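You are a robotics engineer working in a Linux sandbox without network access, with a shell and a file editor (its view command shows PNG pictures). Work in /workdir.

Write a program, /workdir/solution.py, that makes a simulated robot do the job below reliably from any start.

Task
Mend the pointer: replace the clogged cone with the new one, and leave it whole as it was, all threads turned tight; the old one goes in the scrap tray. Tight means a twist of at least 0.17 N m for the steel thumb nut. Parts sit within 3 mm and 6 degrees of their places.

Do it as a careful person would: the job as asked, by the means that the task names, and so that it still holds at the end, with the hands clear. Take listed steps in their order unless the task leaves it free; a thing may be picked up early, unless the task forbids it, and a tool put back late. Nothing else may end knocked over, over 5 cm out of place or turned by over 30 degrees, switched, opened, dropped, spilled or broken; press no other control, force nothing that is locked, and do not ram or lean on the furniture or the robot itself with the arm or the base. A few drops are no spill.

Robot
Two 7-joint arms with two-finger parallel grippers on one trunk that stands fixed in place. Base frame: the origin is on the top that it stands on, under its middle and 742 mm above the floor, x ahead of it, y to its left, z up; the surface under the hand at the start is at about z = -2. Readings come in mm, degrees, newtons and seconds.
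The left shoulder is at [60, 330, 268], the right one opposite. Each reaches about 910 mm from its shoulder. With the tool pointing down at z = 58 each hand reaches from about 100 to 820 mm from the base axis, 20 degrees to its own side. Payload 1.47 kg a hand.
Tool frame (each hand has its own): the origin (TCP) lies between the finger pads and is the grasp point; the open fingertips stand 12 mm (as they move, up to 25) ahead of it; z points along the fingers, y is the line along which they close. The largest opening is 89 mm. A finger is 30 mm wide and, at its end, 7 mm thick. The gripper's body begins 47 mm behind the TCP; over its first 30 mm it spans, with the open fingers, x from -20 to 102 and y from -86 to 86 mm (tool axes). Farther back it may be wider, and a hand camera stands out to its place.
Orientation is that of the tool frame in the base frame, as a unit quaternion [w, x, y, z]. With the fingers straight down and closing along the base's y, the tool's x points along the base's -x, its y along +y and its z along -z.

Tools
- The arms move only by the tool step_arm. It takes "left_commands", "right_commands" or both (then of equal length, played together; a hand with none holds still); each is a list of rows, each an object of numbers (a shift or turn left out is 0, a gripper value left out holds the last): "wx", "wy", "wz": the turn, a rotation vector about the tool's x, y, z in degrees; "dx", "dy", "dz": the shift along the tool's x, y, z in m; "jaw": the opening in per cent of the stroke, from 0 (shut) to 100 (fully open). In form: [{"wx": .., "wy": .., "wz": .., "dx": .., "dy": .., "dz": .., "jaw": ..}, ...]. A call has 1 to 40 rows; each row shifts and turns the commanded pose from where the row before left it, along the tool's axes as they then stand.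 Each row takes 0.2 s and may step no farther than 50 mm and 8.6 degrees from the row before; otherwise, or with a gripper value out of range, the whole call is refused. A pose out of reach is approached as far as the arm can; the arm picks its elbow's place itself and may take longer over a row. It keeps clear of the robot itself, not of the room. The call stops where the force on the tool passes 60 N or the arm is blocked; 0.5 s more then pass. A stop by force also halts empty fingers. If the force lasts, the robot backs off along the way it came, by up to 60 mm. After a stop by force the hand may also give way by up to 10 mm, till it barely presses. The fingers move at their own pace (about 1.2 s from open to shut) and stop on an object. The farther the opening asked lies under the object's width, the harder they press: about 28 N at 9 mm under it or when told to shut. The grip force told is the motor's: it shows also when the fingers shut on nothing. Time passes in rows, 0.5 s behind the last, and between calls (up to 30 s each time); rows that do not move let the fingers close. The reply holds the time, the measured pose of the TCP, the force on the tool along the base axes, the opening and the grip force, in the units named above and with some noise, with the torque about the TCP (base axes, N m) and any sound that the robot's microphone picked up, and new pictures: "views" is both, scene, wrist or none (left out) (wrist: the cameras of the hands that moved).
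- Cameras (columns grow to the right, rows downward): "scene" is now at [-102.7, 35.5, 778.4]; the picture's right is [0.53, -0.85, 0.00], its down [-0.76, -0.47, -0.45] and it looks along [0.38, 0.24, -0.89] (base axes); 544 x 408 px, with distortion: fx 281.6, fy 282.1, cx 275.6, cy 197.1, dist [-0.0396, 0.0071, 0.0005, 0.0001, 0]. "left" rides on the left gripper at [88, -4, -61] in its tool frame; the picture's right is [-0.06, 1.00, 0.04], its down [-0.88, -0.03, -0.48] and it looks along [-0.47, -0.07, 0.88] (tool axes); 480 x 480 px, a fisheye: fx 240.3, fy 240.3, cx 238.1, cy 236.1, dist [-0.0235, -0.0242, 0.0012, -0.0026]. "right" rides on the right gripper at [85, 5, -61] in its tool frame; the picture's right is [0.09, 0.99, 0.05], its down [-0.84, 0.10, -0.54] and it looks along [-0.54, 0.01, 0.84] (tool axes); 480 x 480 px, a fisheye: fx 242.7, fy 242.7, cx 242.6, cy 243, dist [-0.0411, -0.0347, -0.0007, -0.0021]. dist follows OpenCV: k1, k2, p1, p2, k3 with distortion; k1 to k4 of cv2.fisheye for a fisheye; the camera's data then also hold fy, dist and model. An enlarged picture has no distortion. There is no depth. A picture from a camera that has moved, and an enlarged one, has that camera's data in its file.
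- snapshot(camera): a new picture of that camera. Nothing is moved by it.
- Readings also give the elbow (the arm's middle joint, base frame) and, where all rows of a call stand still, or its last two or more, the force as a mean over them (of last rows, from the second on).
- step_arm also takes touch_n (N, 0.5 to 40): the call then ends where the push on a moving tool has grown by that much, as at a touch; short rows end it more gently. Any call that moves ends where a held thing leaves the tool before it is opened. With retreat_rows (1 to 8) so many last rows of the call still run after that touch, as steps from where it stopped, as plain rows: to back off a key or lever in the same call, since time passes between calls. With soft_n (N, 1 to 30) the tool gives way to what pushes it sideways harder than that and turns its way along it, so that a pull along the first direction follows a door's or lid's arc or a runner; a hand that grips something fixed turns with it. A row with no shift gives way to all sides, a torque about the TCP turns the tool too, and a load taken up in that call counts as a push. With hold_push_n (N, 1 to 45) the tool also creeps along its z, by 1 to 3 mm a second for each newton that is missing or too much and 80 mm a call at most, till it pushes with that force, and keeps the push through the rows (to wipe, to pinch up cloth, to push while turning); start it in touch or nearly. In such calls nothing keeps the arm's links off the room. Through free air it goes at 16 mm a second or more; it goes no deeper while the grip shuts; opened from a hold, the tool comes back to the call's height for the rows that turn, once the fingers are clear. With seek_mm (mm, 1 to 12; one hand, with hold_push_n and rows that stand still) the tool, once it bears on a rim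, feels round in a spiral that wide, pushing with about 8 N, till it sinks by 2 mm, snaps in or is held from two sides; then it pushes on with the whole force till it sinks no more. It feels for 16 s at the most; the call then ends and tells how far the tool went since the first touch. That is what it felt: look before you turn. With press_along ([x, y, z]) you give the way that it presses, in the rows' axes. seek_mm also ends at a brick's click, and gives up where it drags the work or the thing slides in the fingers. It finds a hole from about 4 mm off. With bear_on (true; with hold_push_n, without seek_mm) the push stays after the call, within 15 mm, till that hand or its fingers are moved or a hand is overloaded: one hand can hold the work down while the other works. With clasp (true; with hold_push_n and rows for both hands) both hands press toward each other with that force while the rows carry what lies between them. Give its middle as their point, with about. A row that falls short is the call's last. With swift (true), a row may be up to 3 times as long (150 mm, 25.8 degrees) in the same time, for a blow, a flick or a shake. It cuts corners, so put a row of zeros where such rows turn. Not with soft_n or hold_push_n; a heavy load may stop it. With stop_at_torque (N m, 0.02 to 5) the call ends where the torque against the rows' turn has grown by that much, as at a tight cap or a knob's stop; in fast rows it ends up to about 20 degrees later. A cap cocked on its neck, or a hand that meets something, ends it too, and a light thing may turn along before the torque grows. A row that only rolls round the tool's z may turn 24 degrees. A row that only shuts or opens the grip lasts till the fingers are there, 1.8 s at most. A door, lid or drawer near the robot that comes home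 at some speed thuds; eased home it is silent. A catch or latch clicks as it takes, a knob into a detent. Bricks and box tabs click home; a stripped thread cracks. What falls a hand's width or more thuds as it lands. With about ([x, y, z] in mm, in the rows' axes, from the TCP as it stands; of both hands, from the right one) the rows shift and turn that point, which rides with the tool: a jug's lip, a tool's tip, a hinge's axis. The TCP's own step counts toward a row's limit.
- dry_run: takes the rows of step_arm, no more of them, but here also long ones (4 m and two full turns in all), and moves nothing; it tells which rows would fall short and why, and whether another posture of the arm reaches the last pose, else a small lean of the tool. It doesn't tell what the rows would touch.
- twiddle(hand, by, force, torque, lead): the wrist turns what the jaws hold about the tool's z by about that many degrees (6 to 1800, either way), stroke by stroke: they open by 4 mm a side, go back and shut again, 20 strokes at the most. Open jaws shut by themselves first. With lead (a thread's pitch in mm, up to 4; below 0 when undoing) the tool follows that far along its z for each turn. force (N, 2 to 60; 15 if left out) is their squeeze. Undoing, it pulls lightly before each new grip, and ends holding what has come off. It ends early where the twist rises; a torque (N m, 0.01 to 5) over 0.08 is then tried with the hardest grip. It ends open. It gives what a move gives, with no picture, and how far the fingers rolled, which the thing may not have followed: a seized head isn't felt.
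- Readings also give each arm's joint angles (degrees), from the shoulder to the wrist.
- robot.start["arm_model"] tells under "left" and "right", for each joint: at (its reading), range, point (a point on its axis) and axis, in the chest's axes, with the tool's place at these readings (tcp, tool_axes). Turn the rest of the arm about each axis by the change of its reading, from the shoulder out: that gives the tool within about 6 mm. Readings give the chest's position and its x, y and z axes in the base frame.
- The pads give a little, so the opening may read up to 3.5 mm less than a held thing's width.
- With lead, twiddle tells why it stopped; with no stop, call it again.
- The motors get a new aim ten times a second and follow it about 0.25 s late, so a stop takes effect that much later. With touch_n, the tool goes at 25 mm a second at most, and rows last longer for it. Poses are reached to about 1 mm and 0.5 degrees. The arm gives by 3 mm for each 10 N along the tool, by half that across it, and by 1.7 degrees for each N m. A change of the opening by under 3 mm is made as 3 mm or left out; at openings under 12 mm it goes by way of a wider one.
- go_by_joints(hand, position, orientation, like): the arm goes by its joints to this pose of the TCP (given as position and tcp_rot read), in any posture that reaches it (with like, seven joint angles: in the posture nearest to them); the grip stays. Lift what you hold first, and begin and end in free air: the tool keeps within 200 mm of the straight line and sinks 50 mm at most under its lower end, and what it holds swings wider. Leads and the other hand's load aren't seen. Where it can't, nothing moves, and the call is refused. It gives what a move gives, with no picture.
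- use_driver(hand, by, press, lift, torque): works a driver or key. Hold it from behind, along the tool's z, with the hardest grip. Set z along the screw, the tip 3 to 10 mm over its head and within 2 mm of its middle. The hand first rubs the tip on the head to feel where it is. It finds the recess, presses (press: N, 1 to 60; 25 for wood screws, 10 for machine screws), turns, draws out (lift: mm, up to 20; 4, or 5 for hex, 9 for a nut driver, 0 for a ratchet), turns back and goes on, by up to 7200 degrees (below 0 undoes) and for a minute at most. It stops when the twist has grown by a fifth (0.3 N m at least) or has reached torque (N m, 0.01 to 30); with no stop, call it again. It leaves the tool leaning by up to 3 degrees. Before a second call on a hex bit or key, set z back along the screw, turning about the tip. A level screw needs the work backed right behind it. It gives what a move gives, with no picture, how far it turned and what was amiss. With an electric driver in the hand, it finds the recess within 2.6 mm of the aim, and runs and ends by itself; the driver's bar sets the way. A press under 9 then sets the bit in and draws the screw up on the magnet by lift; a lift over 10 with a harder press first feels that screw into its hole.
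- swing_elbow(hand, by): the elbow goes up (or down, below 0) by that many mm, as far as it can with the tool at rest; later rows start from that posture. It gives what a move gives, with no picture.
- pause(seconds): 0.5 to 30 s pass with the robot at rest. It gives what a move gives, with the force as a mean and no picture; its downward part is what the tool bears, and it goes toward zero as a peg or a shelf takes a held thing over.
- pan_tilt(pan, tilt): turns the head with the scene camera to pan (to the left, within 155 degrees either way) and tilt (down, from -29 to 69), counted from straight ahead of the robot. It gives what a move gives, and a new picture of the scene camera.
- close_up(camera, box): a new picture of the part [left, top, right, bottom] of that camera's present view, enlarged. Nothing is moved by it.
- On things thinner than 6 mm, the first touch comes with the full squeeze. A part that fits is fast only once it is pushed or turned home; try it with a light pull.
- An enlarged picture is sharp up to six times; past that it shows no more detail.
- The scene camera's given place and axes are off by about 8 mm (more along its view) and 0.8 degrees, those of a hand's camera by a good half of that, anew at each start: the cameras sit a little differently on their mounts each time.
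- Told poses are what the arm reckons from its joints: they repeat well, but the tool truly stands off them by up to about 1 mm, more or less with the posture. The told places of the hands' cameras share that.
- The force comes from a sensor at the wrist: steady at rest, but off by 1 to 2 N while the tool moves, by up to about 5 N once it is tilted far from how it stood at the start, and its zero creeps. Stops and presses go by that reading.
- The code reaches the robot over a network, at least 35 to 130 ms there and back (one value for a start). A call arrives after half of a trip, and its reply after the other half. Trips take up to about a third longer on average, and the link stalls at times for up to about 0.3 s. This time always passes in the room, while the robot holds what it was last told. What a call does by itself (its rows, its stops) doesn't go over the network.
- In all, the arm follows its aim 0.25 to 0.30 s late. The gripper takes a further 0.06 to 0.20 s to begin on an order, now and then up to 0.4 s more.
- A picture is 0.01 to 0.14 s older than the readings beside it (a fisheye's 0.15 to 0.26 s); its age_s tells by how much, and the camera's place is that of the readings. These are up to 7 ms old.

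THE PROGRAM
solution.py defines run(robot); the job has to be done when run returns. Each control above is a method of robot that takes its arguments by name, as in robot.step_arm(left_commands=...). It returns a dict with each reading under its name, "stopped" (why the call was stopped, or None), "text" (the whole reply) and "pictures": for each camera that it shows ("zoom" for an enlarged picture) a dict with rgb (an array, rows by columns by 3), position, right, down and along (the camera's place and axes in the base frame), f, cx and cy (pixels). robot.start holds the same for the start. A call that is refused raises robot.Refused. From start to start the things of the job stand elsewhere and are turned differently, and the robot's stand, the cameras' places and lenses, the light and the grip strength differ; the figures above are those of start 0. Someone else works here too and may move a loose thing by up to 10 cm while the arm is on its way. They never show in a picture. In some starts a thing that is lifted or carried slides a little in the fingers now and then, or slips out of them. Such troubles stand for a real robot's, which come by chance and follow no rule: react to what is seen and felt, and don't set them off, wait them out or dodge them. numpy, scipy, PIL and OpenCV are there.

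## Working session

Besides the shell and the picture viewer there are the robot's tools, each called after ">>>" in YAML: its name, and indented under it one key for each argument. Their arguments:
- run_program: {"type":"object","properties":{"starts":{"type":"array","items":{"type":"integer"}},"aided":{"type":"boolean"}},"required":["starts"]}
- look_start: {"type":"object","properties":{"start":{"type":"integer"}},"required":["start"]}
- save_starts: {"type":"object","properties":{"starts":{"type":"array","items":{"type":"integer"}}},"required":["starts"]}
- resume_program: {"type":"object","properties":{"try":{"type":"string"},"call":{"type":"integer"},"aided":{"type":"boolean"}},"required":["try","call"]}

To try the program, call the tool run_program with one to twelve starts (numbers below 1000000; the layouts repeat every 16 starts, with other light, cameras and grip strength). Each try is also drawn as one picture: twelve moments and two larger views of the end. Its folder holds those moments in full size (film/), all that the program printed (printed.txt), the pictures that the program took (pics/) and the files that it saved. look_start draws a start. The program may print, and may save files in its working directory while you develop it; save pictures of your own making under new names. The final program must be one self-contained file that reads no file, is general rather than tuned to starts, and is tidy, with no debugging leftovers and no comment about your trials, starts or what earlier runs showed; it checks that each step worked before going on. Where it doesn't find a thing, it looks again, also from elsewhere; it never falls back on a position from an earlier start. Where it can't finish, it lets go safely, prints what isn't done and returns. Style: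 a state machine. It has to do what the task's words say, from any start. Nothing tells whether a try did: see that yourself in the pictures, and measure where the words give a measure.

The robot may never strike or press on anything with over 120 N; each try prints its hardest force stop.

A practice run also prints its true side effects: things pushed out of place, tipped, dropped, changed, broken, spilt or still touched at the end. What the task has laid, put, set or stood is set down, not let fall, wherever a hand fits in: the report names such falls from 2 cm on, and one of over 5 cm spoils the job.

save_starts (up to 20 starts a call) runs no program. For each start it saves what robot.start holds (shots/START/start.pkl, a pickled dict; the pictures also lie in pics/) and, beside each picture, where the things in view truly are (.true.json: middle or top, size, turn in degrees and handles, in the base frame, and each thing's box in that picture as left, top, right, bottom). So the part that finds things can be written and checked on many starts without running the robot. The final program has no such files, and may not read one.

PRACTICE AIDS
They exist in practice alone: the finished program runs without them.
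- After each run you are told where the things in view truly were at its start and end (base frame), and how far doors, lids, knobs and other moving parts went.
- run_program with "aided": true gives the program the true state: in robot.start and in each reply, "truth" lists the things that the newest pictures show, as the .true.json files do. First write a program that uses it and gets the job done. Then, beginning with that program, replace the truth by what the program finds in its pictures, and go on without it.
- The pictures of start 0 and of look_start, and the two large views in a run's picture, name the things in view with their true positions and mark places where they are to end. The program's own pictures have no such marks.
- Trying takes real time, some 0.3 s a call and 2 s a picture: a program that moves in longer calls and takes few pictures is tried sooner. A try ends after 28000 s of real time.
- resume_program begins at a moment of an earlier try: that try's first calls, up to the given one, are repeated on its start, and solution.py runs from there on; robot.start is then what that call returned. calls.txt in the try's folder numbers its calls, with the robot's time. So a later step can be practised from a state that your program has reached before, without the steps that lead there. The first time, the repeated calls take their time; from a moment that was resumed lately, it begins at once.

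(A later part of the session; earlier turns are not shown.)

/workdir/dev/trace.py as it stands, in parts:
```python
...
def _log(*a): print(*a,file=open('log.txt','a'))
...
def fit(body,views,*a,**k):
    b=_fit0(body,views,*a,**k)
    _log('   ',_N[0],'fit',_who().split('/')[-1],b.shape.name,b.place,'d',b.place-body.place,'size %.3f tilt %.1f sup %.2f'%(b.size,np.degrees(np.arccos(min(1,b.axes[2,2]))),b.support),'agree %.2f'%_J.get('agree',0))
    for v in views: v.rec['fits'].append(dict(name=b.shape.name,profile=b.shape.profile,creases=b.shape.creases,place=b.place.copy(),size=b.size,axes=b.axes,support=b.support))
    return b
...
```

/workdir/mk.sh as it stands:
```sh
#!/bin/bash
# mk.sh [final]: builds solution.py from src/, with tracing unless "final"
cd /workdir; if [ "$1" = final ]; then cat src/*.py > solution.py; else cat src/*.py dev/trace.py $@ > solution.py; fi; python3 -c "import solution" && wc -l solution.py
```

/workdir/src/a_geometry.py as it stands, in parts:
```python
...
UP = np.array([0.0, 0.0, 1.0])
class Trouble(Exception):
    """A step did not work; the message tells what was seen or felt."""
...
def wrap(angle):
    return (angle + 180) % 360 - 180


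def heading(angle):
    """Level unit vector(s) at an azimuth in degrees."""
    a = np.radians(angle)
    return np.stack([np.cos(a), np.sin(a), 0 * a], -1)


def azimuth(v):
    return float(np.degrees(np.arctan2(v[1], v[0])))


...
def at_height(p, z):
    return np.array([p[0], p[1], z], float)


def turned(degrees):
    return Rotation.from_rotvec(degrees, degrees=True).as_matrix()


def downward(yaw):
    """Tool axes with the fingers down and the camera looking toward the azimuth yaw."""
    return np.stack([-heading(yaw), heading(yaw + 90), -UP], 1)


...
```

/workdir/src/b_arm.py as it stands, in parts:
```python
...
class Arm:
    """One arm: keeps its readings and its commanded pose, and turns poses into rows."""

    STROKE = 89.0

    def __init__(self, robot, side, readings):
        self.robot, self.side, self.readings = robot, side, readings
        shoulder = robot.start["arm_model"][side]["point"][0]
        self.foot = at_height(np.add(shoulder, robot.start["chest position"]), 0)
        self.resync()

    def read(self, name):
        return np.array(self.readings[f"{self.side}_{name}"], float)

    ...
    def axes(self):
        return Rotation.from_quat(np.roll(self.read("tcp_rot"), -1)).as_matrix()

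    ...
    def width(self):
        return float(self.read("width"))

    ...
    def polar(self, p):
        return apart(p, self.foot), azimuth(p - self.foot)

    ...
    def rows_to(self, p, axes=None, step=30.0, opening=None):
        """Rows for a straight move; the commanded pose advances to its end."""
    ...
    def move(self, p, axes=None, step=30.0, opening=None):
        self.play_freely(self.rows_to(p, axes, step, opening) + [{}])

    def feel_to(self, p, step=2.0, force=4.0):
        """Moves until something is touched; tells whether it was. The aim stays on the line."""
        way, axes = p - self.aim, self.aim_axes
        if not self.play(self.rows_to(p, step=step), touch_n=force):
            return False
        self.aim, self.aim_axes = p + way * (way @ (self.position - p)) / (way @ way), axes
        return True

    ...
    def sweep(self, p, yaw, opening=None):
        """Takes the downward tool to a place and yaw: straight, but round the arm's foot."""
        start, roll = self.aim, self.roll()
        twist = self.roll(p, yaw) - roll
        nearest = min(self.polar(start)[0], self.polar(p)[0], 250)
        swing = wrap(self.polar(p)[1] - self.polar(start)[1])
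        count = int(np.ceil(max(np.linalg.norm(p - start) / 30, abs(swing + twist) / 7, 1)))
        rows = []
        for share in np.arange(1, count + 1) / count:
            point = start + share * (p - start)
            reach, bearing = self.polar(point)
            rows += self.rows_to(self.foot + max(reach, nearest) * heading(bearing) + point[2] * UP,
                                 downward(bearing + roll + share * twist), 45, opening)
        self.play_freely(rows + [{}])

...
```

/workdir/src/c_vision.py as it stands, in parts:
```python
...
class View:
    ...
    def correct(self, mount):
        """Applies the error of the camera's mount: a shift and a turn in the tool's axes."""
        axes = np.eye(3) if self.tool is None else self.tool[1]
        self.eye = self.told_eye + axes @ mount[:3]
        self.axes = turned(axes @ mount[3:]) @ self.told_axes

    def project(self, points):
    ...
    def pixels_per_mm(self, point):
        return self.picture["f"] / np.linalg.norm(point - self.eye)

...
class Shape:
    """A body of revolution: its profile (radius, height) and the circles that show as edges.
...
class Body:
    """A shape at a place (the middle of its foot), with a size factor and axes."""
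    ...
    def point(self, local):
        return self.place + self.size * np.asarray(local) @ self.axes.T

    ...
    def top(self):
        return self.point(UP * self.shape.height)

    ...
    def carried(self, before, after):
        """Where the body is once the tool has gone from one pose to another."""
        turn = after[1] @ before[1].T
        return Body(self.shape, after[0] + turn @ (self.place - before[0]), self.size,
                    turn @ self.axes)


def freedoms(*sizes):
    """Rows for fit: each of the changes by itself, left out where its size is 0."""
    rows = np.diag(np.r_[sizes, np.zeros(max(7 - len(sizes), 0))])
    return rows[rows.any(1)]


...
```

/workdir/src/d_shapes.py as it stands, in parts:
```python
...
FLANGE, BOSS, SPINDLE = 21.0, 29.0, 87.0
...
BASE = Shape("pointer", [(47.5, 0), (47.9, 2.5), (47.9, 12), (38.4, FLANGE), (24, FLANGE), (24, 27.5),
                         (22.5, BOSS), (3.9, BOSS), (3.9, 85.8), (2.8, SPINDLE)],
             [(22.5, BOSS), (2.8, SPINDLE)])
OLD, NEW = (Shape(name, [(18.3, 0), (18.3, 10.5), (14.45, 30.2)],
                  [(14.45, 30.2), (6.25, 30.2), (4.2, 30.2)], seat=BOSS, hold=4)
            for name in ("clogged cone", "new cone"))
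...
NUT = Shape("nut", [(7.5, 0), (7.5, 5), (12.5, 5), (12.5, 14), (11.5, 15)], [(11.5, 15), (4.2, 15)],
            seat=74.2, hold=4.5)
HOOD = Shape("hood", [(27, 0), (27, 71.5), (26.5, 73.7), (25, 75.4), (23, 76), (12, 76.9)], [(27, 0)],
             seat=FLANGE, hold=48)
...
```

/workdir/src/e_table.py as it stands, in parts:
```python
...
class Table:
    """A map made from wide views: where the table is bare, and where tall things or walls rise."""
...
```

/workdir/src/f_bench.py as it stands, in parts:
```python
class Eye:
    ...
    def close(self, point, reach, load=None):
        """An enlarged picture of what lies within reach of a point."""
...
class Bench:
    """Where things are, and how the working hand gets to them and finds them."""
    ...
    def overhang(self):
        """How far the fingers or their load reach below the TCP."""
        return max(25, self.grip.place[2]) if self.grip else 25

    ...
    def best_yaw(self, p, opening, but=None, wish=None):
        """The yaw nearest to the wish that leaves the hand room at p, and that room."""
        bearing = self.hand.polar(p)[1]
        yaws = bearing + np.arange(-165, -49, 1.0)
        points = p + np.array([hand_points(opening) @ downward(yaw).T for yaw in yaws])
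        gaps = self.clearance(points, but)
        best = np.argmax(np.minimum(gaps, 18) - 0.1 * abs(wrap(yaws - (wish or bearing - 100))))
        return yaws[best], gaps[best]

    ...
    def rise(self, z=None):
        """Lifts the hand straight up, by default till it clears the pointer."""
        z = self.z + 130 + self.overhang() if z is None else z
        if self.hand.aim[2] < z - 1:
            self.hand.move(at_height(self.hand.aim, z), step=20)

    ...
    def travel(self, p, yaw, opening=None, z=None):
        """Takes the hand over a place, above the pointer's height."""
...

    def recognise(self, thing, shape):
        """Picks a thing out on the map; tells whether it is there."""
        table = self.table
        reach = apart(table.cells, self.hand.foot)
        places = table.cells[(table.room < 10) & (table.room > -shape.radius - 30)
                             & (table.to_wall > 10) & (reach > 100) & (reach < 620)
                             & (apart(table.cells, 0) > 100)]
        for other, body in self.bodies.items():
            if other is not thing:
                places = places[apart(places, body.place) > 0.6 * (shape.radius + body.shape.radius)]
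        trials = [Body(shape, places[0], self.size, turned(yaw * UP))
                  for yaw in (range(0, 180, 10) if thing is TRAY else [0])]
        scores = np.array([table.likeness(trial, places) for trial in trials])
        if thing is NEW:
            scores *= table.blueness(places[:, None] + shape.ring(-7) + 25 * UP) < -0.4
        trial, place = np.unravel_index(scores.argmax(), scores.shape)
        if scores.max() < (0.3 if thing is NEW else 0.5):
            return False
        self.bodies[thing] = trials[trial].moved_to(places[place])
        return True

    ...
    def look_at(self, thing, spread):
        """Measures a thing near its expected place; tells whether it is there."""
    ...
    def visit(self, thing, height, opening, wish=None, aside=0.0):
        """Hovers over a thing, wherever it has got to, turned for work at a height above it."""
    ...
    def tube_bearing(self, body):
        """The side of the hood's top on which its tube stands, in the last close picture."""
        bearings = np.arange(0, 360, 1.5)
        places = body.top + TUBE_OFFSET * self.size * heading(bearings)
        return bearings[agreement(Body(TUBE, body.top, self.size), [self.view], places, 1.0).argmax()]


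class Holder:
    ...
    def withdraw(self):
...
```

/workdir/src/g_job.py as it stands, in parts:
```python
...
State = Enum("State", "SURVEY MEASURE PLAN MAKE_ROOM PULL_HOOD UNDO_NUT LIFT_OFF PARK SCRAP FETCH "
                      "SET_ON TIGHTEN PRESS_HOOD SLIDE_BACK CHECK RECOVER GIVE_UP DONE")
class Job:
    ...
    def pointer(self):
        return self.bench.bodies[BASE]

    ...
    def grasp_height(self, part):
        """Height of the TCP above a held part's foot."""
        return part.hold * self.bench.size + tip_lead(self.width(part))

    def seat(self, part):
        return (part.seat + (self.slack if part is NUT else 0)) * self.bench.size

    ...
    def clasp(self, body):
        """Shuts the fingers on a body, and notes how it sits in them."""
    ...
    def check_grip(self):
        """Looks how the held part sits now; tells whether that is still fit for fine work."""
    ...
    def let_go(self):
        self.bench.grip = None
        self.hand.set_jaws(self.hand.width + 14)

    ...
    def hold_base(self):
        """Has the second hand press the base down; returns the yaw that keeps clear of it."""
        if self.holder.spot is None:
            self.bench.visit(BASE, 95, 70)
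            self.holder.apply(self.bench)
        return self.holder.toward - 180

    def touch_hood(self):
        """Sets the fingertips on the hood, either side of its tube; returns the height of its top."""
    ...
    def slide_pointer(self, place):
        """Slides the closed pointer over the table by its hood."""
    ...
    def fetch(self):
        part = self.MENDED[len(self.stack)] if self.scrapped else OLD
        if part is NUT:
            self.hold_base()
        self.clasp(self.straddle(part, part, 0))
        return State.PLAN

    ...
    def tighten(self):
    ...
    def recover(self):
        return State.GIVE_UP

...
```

```bash
cd /workdir && cat src/g_job.py; cat dev/trace.py; cat dev/lg.sh; cat dev/rec.py
```

```text
# ---------------------------------------------------------------- the job

State = Enum("State", "SURVEY MEASURE PLAN MAKE_ROOM PULL_HOOD UNDO_NUT LIFT_OFF PARK SCRAP FETCH "
                      "SET_ON TIGHTEN PRESS_HOOD SLIDE_BACK CHECK RECOVER GIVE_UP DONE")


class Job:
    """The state machine: each state's method does a step, checks it, and names the next state."""

    WORN, MENDED = [OLD, COLLAR, NUT, HOOD], [NEW, COLLAR, NUT, HOOD]
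    TIGHT, TWIST = 0.17, 0.26       # N m: what is asked of the nut, and what is aimed at
    STROKE = 90.0
    ROOMY = 175.0       # nearer than this to the arm's foot, the hand cannot turn

    def __init__(self, robot):
        self.bench = Bench(robot)
        self.hand, self.holder, self.eye = self.bench.hand, self.bench.holder, self.bench.eye
        self.stack = list(self.WORN)        # the parts on the base
        self.slack = 0.0        # how far the nut stands above its seat
        self.measured = self.scrapped = self.tight = self.pressed = False
        self.home = self.tube = self.trouble = None
        self.troubles = Counter()

    def run(self):
        state = State.SURVEY
        while state is not State.DONE:
            try:
                state = getattr(self, state.name.lower())()
            except Trouble as trouble:
                print(f"{state.name}: {trouble}")
                self.troubles[state] += 1
                state = State.RECOVER if self.troubles[state] <= 4 else State.GIVE_UP

    # ------------------------------------------------ shared moves

    @property
    def pointer(self):
        return self.bench.bodies[BASE]

    def width(self, part):
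        return 2 * part.radius * self.bench.size

    def grasp_height(self, part):
        """Height of the TCP above a held part's foot."""
        return part.hold * self.bench.size + tip_lead(self.width(part))

    def seat(self, part):
        return (part.seat + (self.slack if part is NUT else 0)) * self.bench.size

    def straddle(self, part, thing, foot, wish=None):
        """Brings the open fingers round a part, at the height foot on a thing; returns its body."""
        bench, hand = self.bench, self.hand
        height = foot + self.grasp_height(part)
        body = bench.visit(thing, height, self.width(part) + 18, wish)
        hand.move(body.top + 45 * UP, step=15)
        if not bench.look_at(thing, 5):
            raise Trouble(f"the {thing.name} is no longer under the hand")
        body = bench.bodies[thing]
        hand.move(at_height(body.place, hand.aim[2] - 10))
        if hand.feel_to(body.place + height * UP, 5, force=5):
            raise Trouble(f"the fingers met something on their way round the {part.name}")
        return Body(part, body.place + foot * UP, bench.size)

    def clasp(self, body):
        """Shuts the fingers on a body, and notes how it sits in them."""
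        hand, part = self.hand, body.shape
        hand.set_jaws(self.width(part) - 12)
        if not -3.5 < hand.width - self.width(part) < 1.5:
            raise Trouble(f"the fingers shut to {hand.width:.1f} mm, which is not the {part.name}")
        across = hand.axes[:, 1]
        body = body.moved_to(body.place + across * (across @ (hand.position - body.place)))
        view = self.eye.close(body.middle, part.radius + 0.4 * part.height + 8)
        body = fit(body, [view], freedoms(1, 1, 0, 0.01))
        self.bench.bodies.pop(part, None)
        self.bench.grip = body.carried(hand.pose, Bench.TOOL)

    def check_grip(self):
        """Looks how the held part sits now; tells whether that is still fit for fine work."""
        bench, hand = self.bench, self.hand
        body, axes = bench.load, hand.axes
        view = self.eye.close(body.middle, body.shape.radius + 0.4 * body.shape.height + 8)
        freedom = np.zeros((3, 7))
        freedom[0, :3], freedom[1, :3], freedom[2, 4:] = 2 * axes[:, 0], 2 * axes[:, 2], 3 * axes[:, 1]
        seen = fit(body, [view], freedom, (3, 2, 1, 0.5, 0.4))
        bench.grip = seen.carried(hand.pose, Bench.TOOL)
        return seen.support > 0.45 and seen.axes[2, 2] > np.cos(np.radians(2.5))

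    def let_go(self):
        self.bench.grip = None
        self.hand.set_jaws(self.hand.width + 14)

    def set_down(self, place, floor):
        """Lowers the held part till it stands, at most floor above the table, and lets go."""
        bench, hand = self.bench, self.hand
        target = hand.position + at_height(place, bench.z) - bench.load.place
        hand.move(at_height(target, hand.aim[2]))
        touched = hand.feel_to(target + (floor + 6) * UP, 5) or hand.feel_to(target - 6 * UP, 1.2, 3)
        body = bench.load
        if not touched or body.place[2] > bench.z + floor + 8:
            raise Trouble(f"the {body.shape.name} did not come down where it should")
        self.let_go()
        return Body(body.shape, at_height(body.place, bench.z + floor), bench.size)

    def hold_base(self):
        """Has the second hand press the base down; returns the yaw that keeps clear of it."""
        if self.holder.spot is None:
            self.bench.visit(BASE, 95, 70)
            self.holder.apply(self.bench)
        return self.holder.toward - 180

    def touch_hood(self):
        """Sets the fingertips on the hood, either side of its tube; returns the height of its top."""
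        bench, hand = self.bench, self.hand
        top = bench.visit(BASE, 120, 22, self.tube).top
        tube = bench.tube_bearing(self.pointer)
        yaw = hand.yaw + wrap(2 * (tube - hand.yaw)) / 2
        hand.move(top + 60 * UP, downward(yaw), 15)
        if hand.feel_to(top + 40 * UP, 5) or not hand.feel_to(top + 8 * UP, 1.2, 3):
            raise Trouble("the hood's top is not felt where it is seen")
        return hand.position[2] - tip_lead(hand.width)

    def slide_pointer(self, place):
        """Slides the closed pointer over the table by its hood."""
        hand = self.hand
        wish = self.bench.best_yaw(place + 95 * UP, self.width(HOOD) + 18, BASE)[0]
        body = self.straddle(HOOD, BASE, self.seat(HOOD), wish)
        hand.set_jaws(self.width(HOOD) - 12)
        start = hand.position
        blocked = hand.feel_to(hand.aim + at_height(place - body.place, 0), 4, force=12)
        self.bench.bodies[BASE] = self.pointer.moved_to(
            self.pointer.place + at_height(hand.position - start, 0))
        self.let_go()
        if blocked:
            raise Trouble("the pointer does not slide")

    def nut_pose(self, yaw):
        return (self.pointer.place + (self.seat(NUT) + self.grasp_height(NUT)) * UP), downward(yaw)

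    def regrip_rows(self, yaw):
        hand, width = self.hand, self.width(NUT)
        return ([hand.jaw_row(width + 8)] + hand.rows_to(*self.nut_pose(yaw))
                + [hand.jaw_row(width - 12)])

    def turn_rows(self, yaw):
        """Rows that turn the gripped nut to a yaw and follow its thread."""
        self.slack = np.clip(self.slack + PITCH * wrap(yaw - self.hand.yaw) / 360, 0, THREAD)
        return self.hand.rows_to(*self.nut_pose(yaw))

    # ------------------------------------------------ states

    def survey(self):
        hand = self.hand
        for arm in (hand, self.holder.arm):
            arm.move(at_height(arm.aim, Bench.HIGH + 40), opening=Arm.STROKE)
        self.holder.rest()
        hand.take_posture(hand.foot + 300 * heading(-5) + (Bench.HIGH + 10) * UP, -95,
                          [5, -35, 0, 130, 0, 82, 90])
        self.bench.search(BASE, BASE.under(HOOD))
        return State.MEASURE

    def measure(self):
        """Finds the camera's mount and the pointer's size from all round, and heights by a touch."""
        bench, hand, eye = self.bench, self.hand, self.eye
        pointer, views, sightings = self.pointer, [], []
        reach, bearing = hand.polar(pointer.place)
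        centre = hand.foot + max(reach, 185) * heading(bearing)
        bench.travel(centre, bearing - 90, Arm.STROKE, z=bench.z + 230)
        for roll, z, ahead in ((-90, 230, 0), (-60, 190, -20), (-60, 145, 0), (-105, 160, 60),
                               (-105, 145, 0), (-150, 145, 0), (-150, 190, 0)):
            hand.sweep(centre + ahead * heading(bearing + roll) + (bench.z + z) * UP, bearing + roll)
            views.append(eye.close(pointer.middle, 85))
            places = pointer.place + disc(30, 2)
            sightings.append(places[agreement(pointer, views[-1:], places, 2.5).argmax()])
        mount = eye.mount.copy()
        pointer = fit(pointer.moved_to(np.median(sightings, axis=0)), views,
                      freedoms(10, 10, 10, 0.03, 0, 0, 0, 4, 4, 0, 0.5, 0.5, 0.5),
                      (9, 7, 4, 2, 1, 0.6, 0.4, 0.4), mount)
        if pointer.support < 0.6:
            raise Trouble("the views of the pointer do not agree")
        eye.mount, bench.bodies[BASE] = mount, pointer
        bench.z, bench.size = pointer.place[2], pointer.size
        error = self.touch_hood() - pointer.top[2]
        self.tube = bench.tube_bearing(self.pointer)
        eye.mount[2] -= error
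        bench.z += error
        self.pointer.place[2] = bench.z
        for view in bench.table.views:
            view.correct(eye.mount)
        bench.table = Table(bench.table.views, bench.z)
        for thing in (NEW, TRAY):
            if not bench.recognise(thing, thing):
                bench.search(thing, thing)
        self.measured = True
        return State.PLAN

    def plan(self):
        """Names the next step from what is on the base and in the hand."""
        shape = BASE
        for part in [HOOD] if HOOD in self.stack else self.stack:
            shape = shape.under(part)
        self.pointer.shape = shape
        held = self.bench.grip and self.bench.grip.shape
        if held is OLD:
            return State.SCRAP
        if held:
            return State.PARK if OLD in self.stack else State.SET_ON
        if self.stack == self.WORN:
            cramped = self.hand.polar(self.pointer.place)[0] < self.ROOMY - 10
            return State.MAKE_ROOM if cramped else State.PULL_HOOD
        if OLD in self.stack:
            return State.UNDO_NUT if NUT in self.stack else State.LIFT_OFF
        if NUT in self.stack and not self.tight:
            return State.TIGHTEN
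        if self.stack != self.MENDED or not self.scrapped:
            return State.FETCH
        if not self.pressed:
            return State.PRESS_HOOD
        return State.CHECK if self.home is None else State.SLIDE_BACK

    def make_room(self):
        if self.home is None:
            self.home = self.pointer.place.copy()
        bearing = self.hand.polar(self.pointer.place)[1]
        self.slide_pointer(self.hand.foot + self.ROOMY * heading(bearing))
        return State.PLAN

    def pull_hood(self):
        hand = self.hand
        wish = self.hold_base()
        body = self.straddle(HOOD, BASE, self.seat(HOOD), wish)
        self.tube = self.bench.tube_bearing(self.pointer)
        tare = hand.force
        self.clasp(body)
        start = hand.position
        hand.press(-40, tare, until=lambda: hand.position[2] > start[2] + 4)
        hand.move(start + 14 * UP, step=3)
        self.stack.remove(HOOD)
        return State.PLAN

    def undo_nut(self):
        hand, middle = self.hand, self.hold_base()
        self.straddle(NUT, BASE, self.seat(NUT), middle)
        for _ in range(13):
            rows = []
            for _ in range(3):
                rows += self.regrip_rows(middle - self.STROKE / 2)
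                rows += self.turn_rows(middle + self.STROKE / 2)
            hand.play_freely(rows)
            if self.slack > 0.8 * THREAD and not hand.feel_to(hand.aim + 3.5 * UP, 1, force=5):
                self.slack = THREAD
                hand.play_freely(hand.rows_to(*self.nut_pose(hand.yaw), 1) + self.regrip_rows(middle))
                self.clasp(Body(NUT, self.pointer.place + self.seat(NUT) * UP, self.bench.size))
                hand.move(hand.aim + 12 * UP, step=3)
                self.stack.remove(NUT)
                return State.PLAN
        raise Trouble("the nut does not come off")

    def lift_off(self):
        hand, part, wish = self.hand, self.stack[-1], self.hold_base()
        self.clasp(self.straddle(part, BASE, self.seat(part), wish))
        if hand.feel_to(hand.aim + (SPINDLE + 6 - part.seat) * UP, 4, force=25):
            raise Trouble(f"the {part.name} sticks on the spindle")
        self.stack.remove(part)
        return State.PLAN

    def park(self):
        bench, part = self.bench, self.bench.grip.shape
        spot = bench.free_spot(part)
        bench.travel(spot, bench.best_yaw(spot + self.grasp_height(part) * UP, self.width(part) + 18)[0])
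        self.check_grip()
        bench.bodies[part] = self.set_down(spot, 0)
        bench.rise()
        if not bench.look_at(part, 10):
            raise Trouble(f"the {part.name} is not seen standing where it was set")
        return State.PLAN

    def scrap(self):
        bench = self.bench
        tray = bench.visit(TRAY, 32, self.width(OLD) + 14, aside=25)
        self.check_grip()
        self.set_down(tray.place, 4)
        self.scrapped = True
        return State.PLAN

    def fetch(self):
        part = self.MENDED[len(self.stack)] if self.scrapped else OLD
        if part is NUT:
            self.hold_base()
        self.clasp(self.straddle(part, part, 0))
        return State.PLAN

    def set_on(self):
        bench, hand, part = self.bench, self.hand, self.bench.grip.shape
        wish = self.holder.toward - 180
        bench.visit(BASE, self.seat(part) + self.grasp_height(part), self.width(part) + 14, wish, 30)
        hand.move(at_height(hand.aim, self.pointer.top[2] + bench.overhang() + 12), step=15)
        if not self.check_grip():
            return State.PARK
        if not bench.look_at(BASE, 5):
            raise Trouble("the pointer is no longer under the hand")
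        foot = self.pointer.place - hand.aim_axes @ bench.grip.place
        seated = foot + self.seat(part) * UP
        hand.move(foot + (self.pointer.shape.height * bench.size + 4) * UP, step=15)
        touched = (hand.feel_to(hand.aim - 9 * UP, 1.2)
                   or hand.feel_to(seated - 4 * UP, 2.5, force=6))
        if not touched or abs(hand.position[2] - seated[2]) > 3.5:
            raise Trouble(f"the {part.name} stopped {hand.position[2] - seated[2]:.1f} mm above its seat")
        self.let_go()
        self.stack.append(part)
        return State.PLAN

    def tighten(self):
        hand, middle = self.hand, self.hold_base()
        first, last = middle + self.STROKE / 2, middle - self.STROKE / 2
        if np.linalg.norm(hand.position - self.nut_pose(middle)[0]) > 5:
            self.straddle(NUT, BASE, self.seat(NUT), middle)
        for _ in range(40):
            hand.play_freely(self.regrip_rows(first))
            if hand.play(self.turn_rows(last), stop_at_torque=0.09):
                break
        else:
            raise Trouble("the nut does not come to its seat")
        self.slack, twists = 0.0, []
        hand.play_freely(self.regrip_rows(first))
        for yaw in np.arange(first, last, -3.0):
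            hand.play_freely(self.turn_rows(yaw - 3))
            twists.append(hand.read("torque")[2])
            if len(twists) > 2 and np.mean(twists[-3:]) > self.TWIST:
                break
        twist = np.mean(twists[-3:])
        self.let_go()
        if twist < self.TIGHT + 0.02:
            raise Trouble(f"the nut takes only {twist:.2f} N m")
        print(f"The nut is tightened with {twist:.2f} N m.")
        self.tight = True
        self.bench.rise()
        self.holder.withdraw()
        return State.PLAN

    def press_hood(self):
        hand = self.hand
        self.touch_hood()
        tare, start = hand.force, hand.position
        hand.press(45, tare)
        hand.move(start + 3 * UP, step=4)
        hand.feel_to(start - 8 * UP, 1.2, 3)
        gap = hand.position[2] - tip_lead(hand.width) - self.pointer.top[2]
        if gap > 0.7:
            raise Trouble(f"the hood stands {gap:.1f} mm above its seat")
        self.pressed = True
        return State.PLAN

    def slide_back(self):
        self.slide_pointer(self.home)
        self.home = None
        return State.PLAN

    def check(self):
        self.bench.rise(Bench.HIGH - 60)
        print("The pointer is mended, and the clogged cone is in the scrap tray.")
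        return State.DONE

    def recover(self):
        return State.GIVE_UP

    def give_up(self):
        print("Not done.")
        return State.DONE


def run(robot):
    Job(robot).run()


# ======== development tracing (not part of the final program)
import pickle, sys, traceback
np.set_printoptions(precision=2,suppress=True,linewidth=200)
_D=[]; _J={}; _T={}
def _log(*a): print(*a,file=open('log.txt','a'))
def _who():
    f=sys._getframe(2); n=[]
    while f and f.f_code.co_name!='run':
        if f.f_code.co_name[0] not in '_<' and f.f_code.co_name not in('play','play_freely','call'): n.append(f.f_code.co_name)
        f=f.f_back
    return '/'.join(n[::-1])
_call0=Arm.call; _N=[0]
def _call(self,tool,**a):
    _N[0]+=1
    r=_call0(self,tool,**a); tt=r.get('truth'); tt=tt.get('things',tt) if isinstance(tt,dict) else tt; _J['truth']=tt
    if tool not in('snapshot','close_up','dry_run'):
        extra=[l for l in r['text'].split('\n') if l.startswith('heard') or 'out of reach' in l]
        _log(_N[0],'t%.0f'%r['t'],self.side[0],_who(),self.position,'y%.1f'%(azimuth(self.axes[:,1])-90),'F',self.force,'T%.2f'%self.read('torque')[2],'w%.1f'%self.width,'J',self.read('joint angles').astype(int),'TOUCH' if 'changed by as much' in (r['stopped'] or '') else (r['stopped'] or '')[:150],*extra)
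    for t in tt or []:
        if 'centre' in t and 'tone' not in t['name']:
            k=(t['centre'],t['yaw'],t['tilt'])
            if _T.get(t['name'])!=k: _log('      TRUE',t['name'],*k,t['foot_top_z']); _T[t['name']]=k
    return r
Arm.call=_call
_view0=Eye.view
def _view(self,picture,load):
    v=_view0(self,picture,load)
    v.rec=dict(n=_N[0],tag=_who(),cam='left',pic={**picture,'rgb':cv2.imencode('.png',picture['rgb'])[1]},p=self.arm.position,R=self.arm.axes,w=self.arm.width,truth=_J.get('truth'),mount=self.mount.copy(),clear=cv2.imencode('.png',v.clear)[1],fits=[],z=_J['job'].bench.z,size=_J['job'].bench.size)
    _D.append(v.rec); return v
Eye.view=_view
_fit0=fit
def fit(body,views,*a,**k):
    b=_fit0(body,views,*a,**k)
    _log('   ',_N[0],'fit',_who().split('/')[-1],b.shape.name,b.place,'d',b.place-body.place,'size %.3f tilt %.1f sup %.2f'%(b.size,np.degrees(np.arccos(min(1,b.axes[2,2]))),b.support),'agree %.2f'%_J.get('agree',0))
    for v in views: v.rec['fits'].append(dict(name=b.shape.name,profile=b.shape.profile,creases=b.shape.creases,place=b.place.copy(),size=b.size,axes=b.axes,support=b.support))
    return b
_ag0=agreement
def agreement(*a):
    s=_ag0(*a); _J['agree']=s.max(); return s
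_rec0=Bench.recognise
def _rec(self,thing,*a):
    ok=_rec0(self,thing,*a); _log('    recognise',thing.name,ok,self.bodies[thing].place if ok else ''); return ok
Bench.recognise=_rec
def run(robot):
    job=_J['job']=Job(robot)
    try: job.run()
    except Exception: _log(traceback.format_exc()); print("CRASH",traceback.format_exc()[-100:])
    _log('END mount',job.eye.mount,'z %.2f size %.3f'%(job.bench.z,job.bench.size))
    pickle.dump(_D,open('data.pkl','wb'))
#!/bin/bash
# lg.sh dir pattern [n]
grep -E "$2" /workdir/runs/$1/log.txt | sed 's/ J \[[^]]*\]//; s/  */ /g' | cut -c1-${4:-170} | tail -${3:-40}
import sys; sys.path.insert(0,'/workdir/dev')
from data import *
import time
exec(src('a','b','c','d','e','f'))
_s=open('/workdir/dev/ba.py').read(); exec(_s[_s.index('def rays'):_s.index('if __name__')])
def view_of(e):
    v=View(e['pic'],(e['p'],e['R'])); v.correct(e['mount']); v.clear=cv2.imdecode(e['clear'],0); v.e=e; return v
def body_of(f,shape=None):
    b=Body(shape or Shape(f['name'],f['profile'],f['creases']),f['place'],f['size'],f['axes']); b.support=f['support']; return b
def show(v,b=None,txt='',k=2):
    im=draw(v,*([b.outline(v)[0]] if b else []),k=k); cv2.putText(im,txt,(5,15*k),0,.45*k,(0,255,255),k); return im
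```

```bash
cd /workdir && ls runs | tail -8; grep -v "fit\|recognise" runs/022_start8/log.txt | sed 's/  */ /g' | cut -c1-200 | awk '/apply/||/TRUE (base|spin|point)/||/pull_hood/||/passed/||/force/' | head -60; tail -22 runs/022_start8/log.txt | sed 's/  */ /g'| cut -c1-260
```

```text
019_start4
020_start0
020_start2
021_start0
022_start0
022_start2
022_start5
022_start8
 TRUE pointer hood [260.0, 38.0, 56.0] -106.0 0 [13.0, 100.0]
 TRUE pointer base [260.0, 38.0, 34.0] -106.0 0 [-8.0, 77.0]
32 t44 l pull_hood/hold_base/visit/travel/rise/move [260.9 37.9 148. ] y-106.4 F [-0.1 -0.1 -0.1] T-0.01 w21.6 J [ 16 -19 38 146 16 50 116] 
33 t46 l pull_hood/hold_base/visit/travel/sweep [260.8 37.8 147.9] y-155.8 F [ 0.1 -0.1 0.1] T0.00 w70.4 J [ 24 -18 30 146 12 49 70] 
35 t49 r pull_hood/hold_base/apply [177.5 -23.3 253.8] y-53.3 F [ 0.3 -0.7 0.5] T0.08 w0.0 J [ 37 -77 52 168 39 40 -74] 
36 t53 r pull_hood/hold_base/apply/move [208.4 0.8 68.9] y-53.2 F [-0.1 -0.6 0.5] T0.06 w0.0 J [ 61 -7 11 161 -117 26 58] 
37 t55 r pull_hood/hold_base/apply/feel_to [219.4 6.3 37.6] y-53.3 F [-0.1 -0.4 0.4] T0.02 w0.0 J [ 61 2 11 158 -126 31 67] 
38 t58 r pull_hood/hold_base/apply [223.1 8.9 37.5] y-53.3 F [-1.9 -2.5 1.9] T0.01 w0.0 J [ 60 2 11 157 -126 30 67] 
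 TRUE pointer hood [261.0, 38.0, 56.0] -106.0 0 [13.0, 100.0]
 TRUE pointer base [261.0, 38.0, 34.0] -106.0 0 [-8.0, 77.0]
39 t59 r pull_hood/hold_base/apply/feel_to [222.9 9. 34.2] y-53.3 F [ 0.1 -1.1 0.1] T0.07 w0.0 J [ 60 3 11 157 -127 31 67] TOUCH
40 t63 r pull_hood/hold_base/apply [222.5 8.6 31.6] y-53.7 F [ 1.5 -11.5 35.7] T0.13 w0.0 J [ 61 4 12 158 -128 34 70] 
 TRUE pointer hood [260.0, 38.0, 56.0] -106.0 0 [13.0, 100.0]
 TRUE pointer base [260.0, 38.0, 34.0] -106.0 0 [-8.0, 77.0]
41 t64 l pull_hood/straddle/visit/travel/sweep [260.9 37.8 148.2] y-143.7 F [ 0.1 -0.2 0. ] T-0.01 w70.4 J [ 22 -18 32 146 13 49 81] 
43 t65 l pull_hood/straddle/move [261. 38. 132.9] y-143.8 F [0.2 0.3 0.2] T0.00 w70.4 J [ 22 -16 33 148 12 46 82] 
45 t66 l pull_hood/straddle/move [260.6 37.9 121.9] y-143.8 F [ 0. -0.1 0.3] T0.00 w70.4 J [ 21 -14 34 149 12 44 82] 
46 t69 l pull_hood/straddle/feel_to [260.8 37.9 82.2] y-143.8 F [ 0. -0.1 0. ] T0.00 w70.4 J [ 20 -8 36 151 8 35 85] 
47 t70 l pull_hood/clasp/set_jaws [260.7 38.1 82.3] y-143.8 F [-0.3 0.5 0.6] T0.00 w51.6 J [ 20 -8 36 151 8 35 85] 
49 t71 l pull_hood/press [260.8 37.9 83.9] y-143.8 F [ 0.7 -0.3 -0.1] T-0.01 w51.6 J [ 20 -8 36 151 8 35 85] heard: pop
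 TRUE pointer hood [261.0, 38.0, 58.0] -106.0 0 [14.0, 101.0]
50 t72 l pull_hood/press [261. 37.9 85.6] y-143.8 F [ 0.2 -0.1 -0.4] T0.00 w51.6 J [ 20 -8 36 151 8 36 85] 
 TRUE pointer hood [261.0, 38.0, 59.0] -106.0 0 [16.0, 103.0]
51 t73 l pull_hood/press [261.1 38. 87.8] y-143.8 F [ 0. 0. -0.6] T0.00 w51.6 J [ 20 -9 35 151 8 36 85] 
 TRUE pointer hood [261.0, 38.0, 62.0] -106.0 0 [18.0, 105.0]
52 t74 l pull_hood/move [260.9 37.9 96.8] y-143.8 F [ 0.1 0. -0.6] T-0.01 w51.6 J [ 20 -10 35 150 10 38 84] 
 TRUE pointer hood [261.0, 38.0, 71.0] -106.0 0 [27.0, 114.0]
 TRUE pointer hood [260.0, 38.0, 166.0] -106.0 0 [123.0, 210.0]
 TRUE pointer hood [350.0, 120.0, 166.0] -98.0 0 [122.0, 210.0]
 TRUE pointer hood [349.0, 120.0, 43.0] -98.0 0 [0.0, 87.0]
 TRUE pointer hood [350.0, 120.0, 36.0] -99.0 0 [-8.0, 79.0]
 TRUE pointer base [260.0, 39.0, 34.0] -106.0 0 [-8.0, 77.0]
 TRUE pointer base [261.0, 39.0, 34.0] -106.0 0 [-8.0, 76.0]
 TRUE pointer base [261.0, 39.0, 34.0] -107.0 0 [-8.0, 77.0]
 TRUE pointer base [262.0, 39.0, 34.0] -108.0 0 [-8.0, 77.0]
109 t241 l park/rise/move [370. 238.2 21.8] y-106.3 F [ 0.3 -0.1 0.4] T-0.01 w35.6 J [ -2 0 18 159 0 20 90] stopped in row 1 (right hand): the force on the tool passed its limit at 60 N (the readings 
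 TRUE clogged cone [261.0, 39.0, 35.0] -108.0 0 [20.0, 50.0]
98 t223 l lift_off/straddle/feel_to [262. 38.2 79.2] y-143.6 F [ 0.2 -0.1 0.3] T0.00 w38.0 J [ 19 -7 37 151 7 34 85] 
99 t225 l lift_off/clasp/set_jaws [261.9 38.3 79.1] y-143.6 F [0.3 0. 0.3] T-0.01 w21.6 J [ 19 -7 37 151 7 34 85] 
 TRUE clamp collar [261.0, 39.0, 56.0] -105.0 0 [49.0, 63.0]
 100 fit clasp collar [262.43 38.55 50. ] d [ 0.21 -0.12 0. ] size 0.967 tilt 0.0 sup 0.81 agree 0.73
101 t227 l lift_off/feel_to [262.4 38.5 113.9] y-143.6 F [ 0.2 0. -0.1] T0.00 w21.6 J [ 20 -13 35 149 11 42 82] 
 TRUE clamp collar [262.0, 39.0, 91.0] -105.0 0 [84.0, 98.0]
102 t228 l park/travel/rise/move [261.9 38.6 152.8] y-143.6 F [0.4 0. 0.1] T-0.01 w21.6 J [ 21 -19 33 146 13 50 80] 
 TRUE clamp collar [261.0, 39.0, 130.0] -105.0 0 [123.0, 137.0]
103 t231 l park/travel/sweep [370.1 239.7 152.5] y-106.3 F [-0.1 -0.1 0.3] T-0.01 w21.6 J [ 0 -23 15 152 8 50 83] 
 TRUE clamp collar [370.0, 239.0, 130.0] -67.0 1 [123.0, 137.0]
 TRUE clamp collar [370.0, 239.0, 130.0] -68.0 1 [123.0, 137.0]
 104 fit check_grip collar [370.61 240.66 124.01] d [0.15 0.51 0.61] size 0.967 tilt 0.2 sup 0.78 agree 0.73
105 t232 l park/set_down/move [370.4 238.1 152.4] y-106.4 F [ 0.4 -0.1 0.1] T0.00 w21.6 J [ 0 -23 16 152 8 50 83] 
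 TRUE clamp collar [370.0, 238.0, 130.0] -68.0 0 [123.0, 137.0]
106 t237 l park/set_down/feel_to [369.7 238.5 28.1] y-106.3 F [0.2 0.2 0.1] T0.00 w21.6 J [ -2 -1 19 159 1 22 89] 
 TRUE clamp collar [369.0, 238.0, 6.0] -68.0 0 [-1.0, 13.0]
107 t239 l park/set_down/feel_to [370.1 238.1 21.9] y-106.3 F [ 0.2 -0.2 0.4] T-0.01 w21.6 J [ -2 0 18 159 0 20 90] TOUCH
 TRUE clamp collar [370.0, 238.0, -1.0] -68.0 0 [-8.0, 6.0]
108 t241 l park/set_down/let_go/set_jaws [370. 238.2 21.9] y-106.3 F [ 0.2 -0.1 0.3] T-0.01 w35.6 J [ -2 0 18 159 0 20 90] 
109 t241 l park/rise/move [370. 238.2 21.8] y-106.3 F [ 0.3 -0.1 0.4] T-0.01 w35.6 J [ -2 0 18 159 0 20 90] stopped in row 1 (right hand): the force on the tool passed its limit at 60 N (the readings are from after the stop); the commanded pose is now the me
END mount [ 4.6 -4.59 -3.06 -0.09 -0.37 -0.1 ] z -7.11 size 0.965
```

```bash
cd /workdir && grep -n "left the tool" runs/0*/log.txt | cut -c1-200; grep -B14 -A4 "left the tool" runs/022_start0/log.txt | sed 's/ J \[[^]]*\]//; s/  */ /g' | cut -c1-180; cat runs/022_start0/calls.txt | tail -4 | cut -c1-200; ls runs/022_start0
```

```text
runs/022_start0/log.txt:120:91 t223 l park/set_down/feel_to [361.8 408.8  54.6] y-85.2 F [-0.1 -0.1  0. ] T-0.01 w12.8 J [ 111  -28 -113  133  139  -42  -57] stopped in row 21 (left hand): the held th
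 TRUE steel thumb nut [286.0, 279.0, 90.0] 160.0 0 [82.0, 98.0]
83 t211 l undo_nut [286.1 278. 109.7] y-130.5 F [-1.8 1.5 0.2] T0.00 w24.4 
 TRUE steel thumb nut [286.0, 278.0, 87.0] 158.0 0 [79.0, 94.0]
84 t212 l undo_nut/clasp/set_jaws [286.1 278. 109.7] y-130.5 F [-2. 1.6 0.2] T0.00 w24.4 
 85 fit clasp nut [286.15 278.91 79.98] d [0.13 1.04 0. ] size 0.994 tilt 0.0 sup 0.99 agree 0.79
86 t214 l undo_nut/move [286.4 278. 120.9] y-130.5 F [-0.1 -0.2 -0.5] T-0.02 w24.4 
 TRUE steel thumb nut [286.0, 278.0, 98.0] 158.0 0 [90.0, 105.0]
87 t215 l park/travel/rise/move [286. 278.6 158.5] y-130.5 F [ 0. -0.2 -0.4] T0.00 w24.4 
 TRUE steel thumb nut [286.0, 279.0, 135.0] 158.0 0 [128.0, 143.0]
88 t217 l park/travel/sweep [360.6 410.8 157.9] y-85.2 F [-0.2 0. -0.2] T0.00 w24.4 
 TRUE steel thumb nut [360.0, 411.0, 135.0] -157.0 0 [127.0, 142.0]
 89 fit check_grip nut [359.99 411.62 128.76] d [-0.03 0.32 0.59] size 0.994 tilt 0.2 sup 0.62 agree 0.79
90 t218 l park/set_down/move [361.2 409.5 157.8] y-85.2 F [-0.2 -0.4 -0.1] T0.00 w24.4 
 TRUE steel thumb nut [361.0, 410.0, 134.0] -157.0 0 [127.0, 142.0]
91 t223 l park/set_down/feel_to [361.8 408.8 54.6] y-85.2 F [-0.1 -0.1 0. ] T-0.01 w12.8 stopped in row 21 (left hand): the held thing left the tool; the commanded pose is now the 
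 TRUE steel thumb nut [360.0, 409.0, 6.0] -159.0 0 [-2.0, 13.0]
END mount [-2.75 -0.12 -2.5 -0.46 -0.34 -0.12] z -1.67 size 0.997
88 217.1 s step_arm
89 217.2 s close_up
90 218.2 s step_arm
91 222.9 s step_arm
calls.txt
data.pkl
film
film.png
log.txt
pics
printed.txt
solution.py
```

```bash
cd /workdir && python3 - <<'E'
import re
def sub(f,a,b,n=1):
    s=open(f).read(); assert s.count(a)>=1,(f,a); open(f,'w').write(s.replace(a,b,n))
open('dev/ed.py','w').write('''def sub(f,a,b):
    import glob
    f=glob.glob('/workdir/src/'+f+'_*.py')[0] if len(f)==1 else f
    s=open(f).read(); assert s.count(a)==1,(f,s.count(a),a); open(f,'w').write(s.replace(a,b))
def between(f,a,b,new):
    import glob
    f=glob.glob('/workdir/src/'+f+'_*.py')[0] if len(f)==1 else f
    s=open(f).read(); assert s.count(a)==1,(f,s.count(a),a); i=s.index(a); j=s.index(b,i+len(a)); open(f,'w').write(s[:i]+new+s[j:])
''')
exec(open('dev/ed.py').read())
sub('b','''    STROKE = 89.0
''','''    STROKE = 89.0
    REACHES, ROLLS = (128, 155, 185), (-145, -120, -50)     # near its foot the hand turns no farther
''')
sub('b','''            rows += self.rows_to(self.foot + max(reach, nearest) * heading(bearing) + point[2] * UP,
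                                 downward(bearing + roll + share * twist), 45, opening)
''','''            if share < 1:
                reach = max(reach, nearest, np.interp(roll + share * twist, self.ROLLS, self.REACHES))
            rows += self.rows_to(self.foot + reach * heading(bearing) + point[2] * UP,
                                 downward(bearing + roll + share * twist), 45, opening)
''')
between('f','''        bearing = self.hand.polar(p)[1]
        yaws''','''        points = p + np.array([hand''','''        reach, bearing = self.hand.polar(p)
        yaws = bearing + np.arange(-170, np.interp(reach, Arm.REACHES, Arm.ROLLS))
''')
sub('d','TRAY = ','''TIP = Shape("spindle's tip", [(3.9, 0), (3.9, 8.8), (2.8, 10)], [(2.8, 10)], seat=SPINDLE - 10)
TRAY = ''')
sub('g','ROOMY = 175.0','ROOMY = 195.0')
between('g','''        bench.z, bench.size = pointer.place[2], pointer.size
''','''        self.tube = bench.tube_bearing''','''        bench.z, bench.size = pointer.place[2], pointer.size
        bench.remap()
        if hand.polar(pointer.place)[0] < self.ROOMY - 10:
            return State.MAKE_ROOM
        error = self.touch_hood() - pointer.top[2]
''')
between('g','''        for view in bench.table.views:
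''','''        for thing in (NEW, TRAY)''','''        bench.remap()
''')
sub('f','''    def recognise(''','''    def remap(self):
        """Draws the map anew once the camera's mount and the table's height are better known."""
        for view in self.table.views:
            view.correct(self.eye.mount)
        self.table = Table(self.table.views, self.z)

    def recognise(''')
sub('g','''            cramped = self.hand.polar(self.pointer.place)[0] < self.ROOMY - 10
            return State.MAKE_ROOM if cramped else State.PULL_HOOD
''','''            return State.PULL_HOOD
''')
sub('g','''        self.slide_pointer(self.hand.foot + self.ROOMY * heading(bearing))
        return State.PLAN''','''        self.slide_pointer(self.hand.foot + self.ROOMY * heading(bearing))
        return State.MEASURE''')
sub('g','''        if hand.feel_to(top + 40 * UP, 5) or not hand.feel_to(top + 8 * UP, 1.2, 3):''','''        if not hand.feel_to(top + 5 * UP, 1.4, 3):''')
sub('g','''        hand.move(top + 60 * UP, downward(yaw), 15)''','''        hand.move(top + 55 * UP, downward(yaw), 15)''')
sub('g','''        return Body(part, body.place + foot * UP, bench.size)
''','''        turn = bench.tube_bearing(body) - self.tube if part is HOOD and self.measured else 0
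        return Body(part, body.place + foot * UP, bench.size, turned(turn * UP))
''')
sub('g','''        self.tube = self.bench.tube_bearing(self.pointer)
        tare = hand.force''','''        self.hood_yaw, tare = hand.yaw, hand.force''')
between('g','''        seen = fit(body, [view], freedom''','''    def let_go''','''        seen = fit(body, [view], freedom, (3, 2, 1, 0.5, 0.4))
        drift = np.linalg.norm(view.project(seen.middle) - view.project(body.middle))
        upright = seen.axes[2, 2] > np.cos(np.radians(3))
        if drift > 0.4 * view.pixels_per_mm(body.middle) or not upright:
            bench.grip = seen.carried(hand.pose, Bench.TOOL)
        return seen.support > 0.45 and upright

''')
sub('g','''                self.stack.remove(NUT)
''','''                self.stack.remove(NUT)
                self.holder.withdraw()
''')
sub('g','''        hand, part, wish = self.hand, self.stack[-1], self.hold_base()
        self.clasp(self.straddle(part, BASE, self.seat(part), wish))''','''        hand, part = self.hand, self.stack[-1]
        self.clasp(self.straddle(part, BASE, self.seat(part)))''')
between('g','''    def fetch(self):''','''    def tighten(self):''','''    def fetch(self):
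        part = self.MENDED[len(self.stack)] if self.scrapped else OLD
        wish = None
        if part is HOOD:
            hood = self.bench.visit(HOOD, self.grasp_height(HOOD), self.width(HOOD) + 18)
            wish = self.hood_yaw + self.bench.tube_bearing(hood) - self.tube
        self.clasp(self.straddle(part, part, 0, wish))
        return State.PLAN

    def set_on(self):
        bench, hand, part = self.bench, self.hand, self.bench.grip.shape
        wish = self.wished_yaw()
        bench.visit(BASE, self.seat(part) + self.grasp_height(part), self.width(part) + 14, wish, 30)
        hand.move(at_height(hand.aim, self.pointer.top[2] + bench.overhang() + 12), step=15)
        if not self.check_grip() or (wish is not None and abs(wrap(wish - hand.yaw)) > 2.5):
            return State.PARK
        if not bench.look_at(BASE, 5):
            raise Trouble("the pointer is no longer under the hand")
        guide = NUT if part is HOOD else TIP
        guide = Body(guide, self.pointer.point(guide.seat * UP), bench.size)
        guide = fit(guide, [self.eye.close(guide.middle, 20, bench.load)], freedoms(0.5, 0.5),
                    (1, 0.5, 0.3))
        start = guide.top + 3 * UP - hand.aim_axes @ bench.grip.place
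        drop = guide.top[2] + 3 - bench.z - self.seat(part)
        for shift in [0, *1.5 * heading(np.arange(0, 360, 60)), *3 * heading(np.arange(0, 360, 36))]:
            hand.move(start + shift, step=15)
            if not (hand.feel_to(hand.aim - 9 * UP, 1.2)
                    or hand.feel_to(hand.aim - (drop - 5) * UP, 2, force=5)):
                raise Trouble(f"the {part.name} does not come to rest on the pointer")
            self.check_grip()
            if bench.load.place[2] < bench.z + self.seat(part) + 3:
                self.let_go()
                self.stack.append(part)
                return State.PLAN
            hand.move(start + shift, step=5)
        raise Trouble(f"the {part.name} does not go on")

''')
sub('g','''    def straddle(''','''    def wished_yaw(self):
        """With the hood in the hand: the yaw that turns its tube to the side where it was."""
        load = self.bench.load
        return self.hand.yaw - azimuth(load.axes[:, 0]) if load.shape is HOOD else None

    def straddle(''')
sub('g','''        bench.travel(spot, bench.best_yaw(spot + self.grasp_height(part) * UP, self.width(part) + 18)[0])
''','''        yaw, _ = bench.best_yaw(spot + self.grasp_height(part) * UP, self.width(part) + 18,
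                                wish=self.wished_yaw())
        bench.travel(spot, yaw)
''')
sub('g','self.home = self.tube = self.trouble = None','self.home = self.tube = self.hood_yaw = None')
between('g','''    def recover(self):''','''    def give_up''','''    def recover(self):
        bench, hand = self.bench, self.hand
        load = bench.load
        if not load or load.shape in self.stack or hand.width < self.width(load.shape) - 6:
            self.let_go()
        hand.move(hand.aim + 3 * UP, downward(hand.yaw))
        bench.rise()
        self.holder.withdraw()
        if load and not bench.grip and load.shape not in self.stack:
            bench.bodies[load.shape] = Body(load.shape, at_height(load.place, bench.z), bench.size)
            bench.visit(load.shape, 30, 50)
        return State.PLAN if self.measured else State.SURVEY

''')
sub('g','<= 4 else','<= 1 else')
sub('dev/trace.py',"*extra)\n","*extra)\n        h=_J['job'].holder\n        if h.bearing and self.side=='left': _log('      HOLD',h.arm.position,'F',h.arm.force,'Jr',h.arm.read('joint angles').astype(int))\n")
E
./mk.sh
```

```text
1376 solution.py
```

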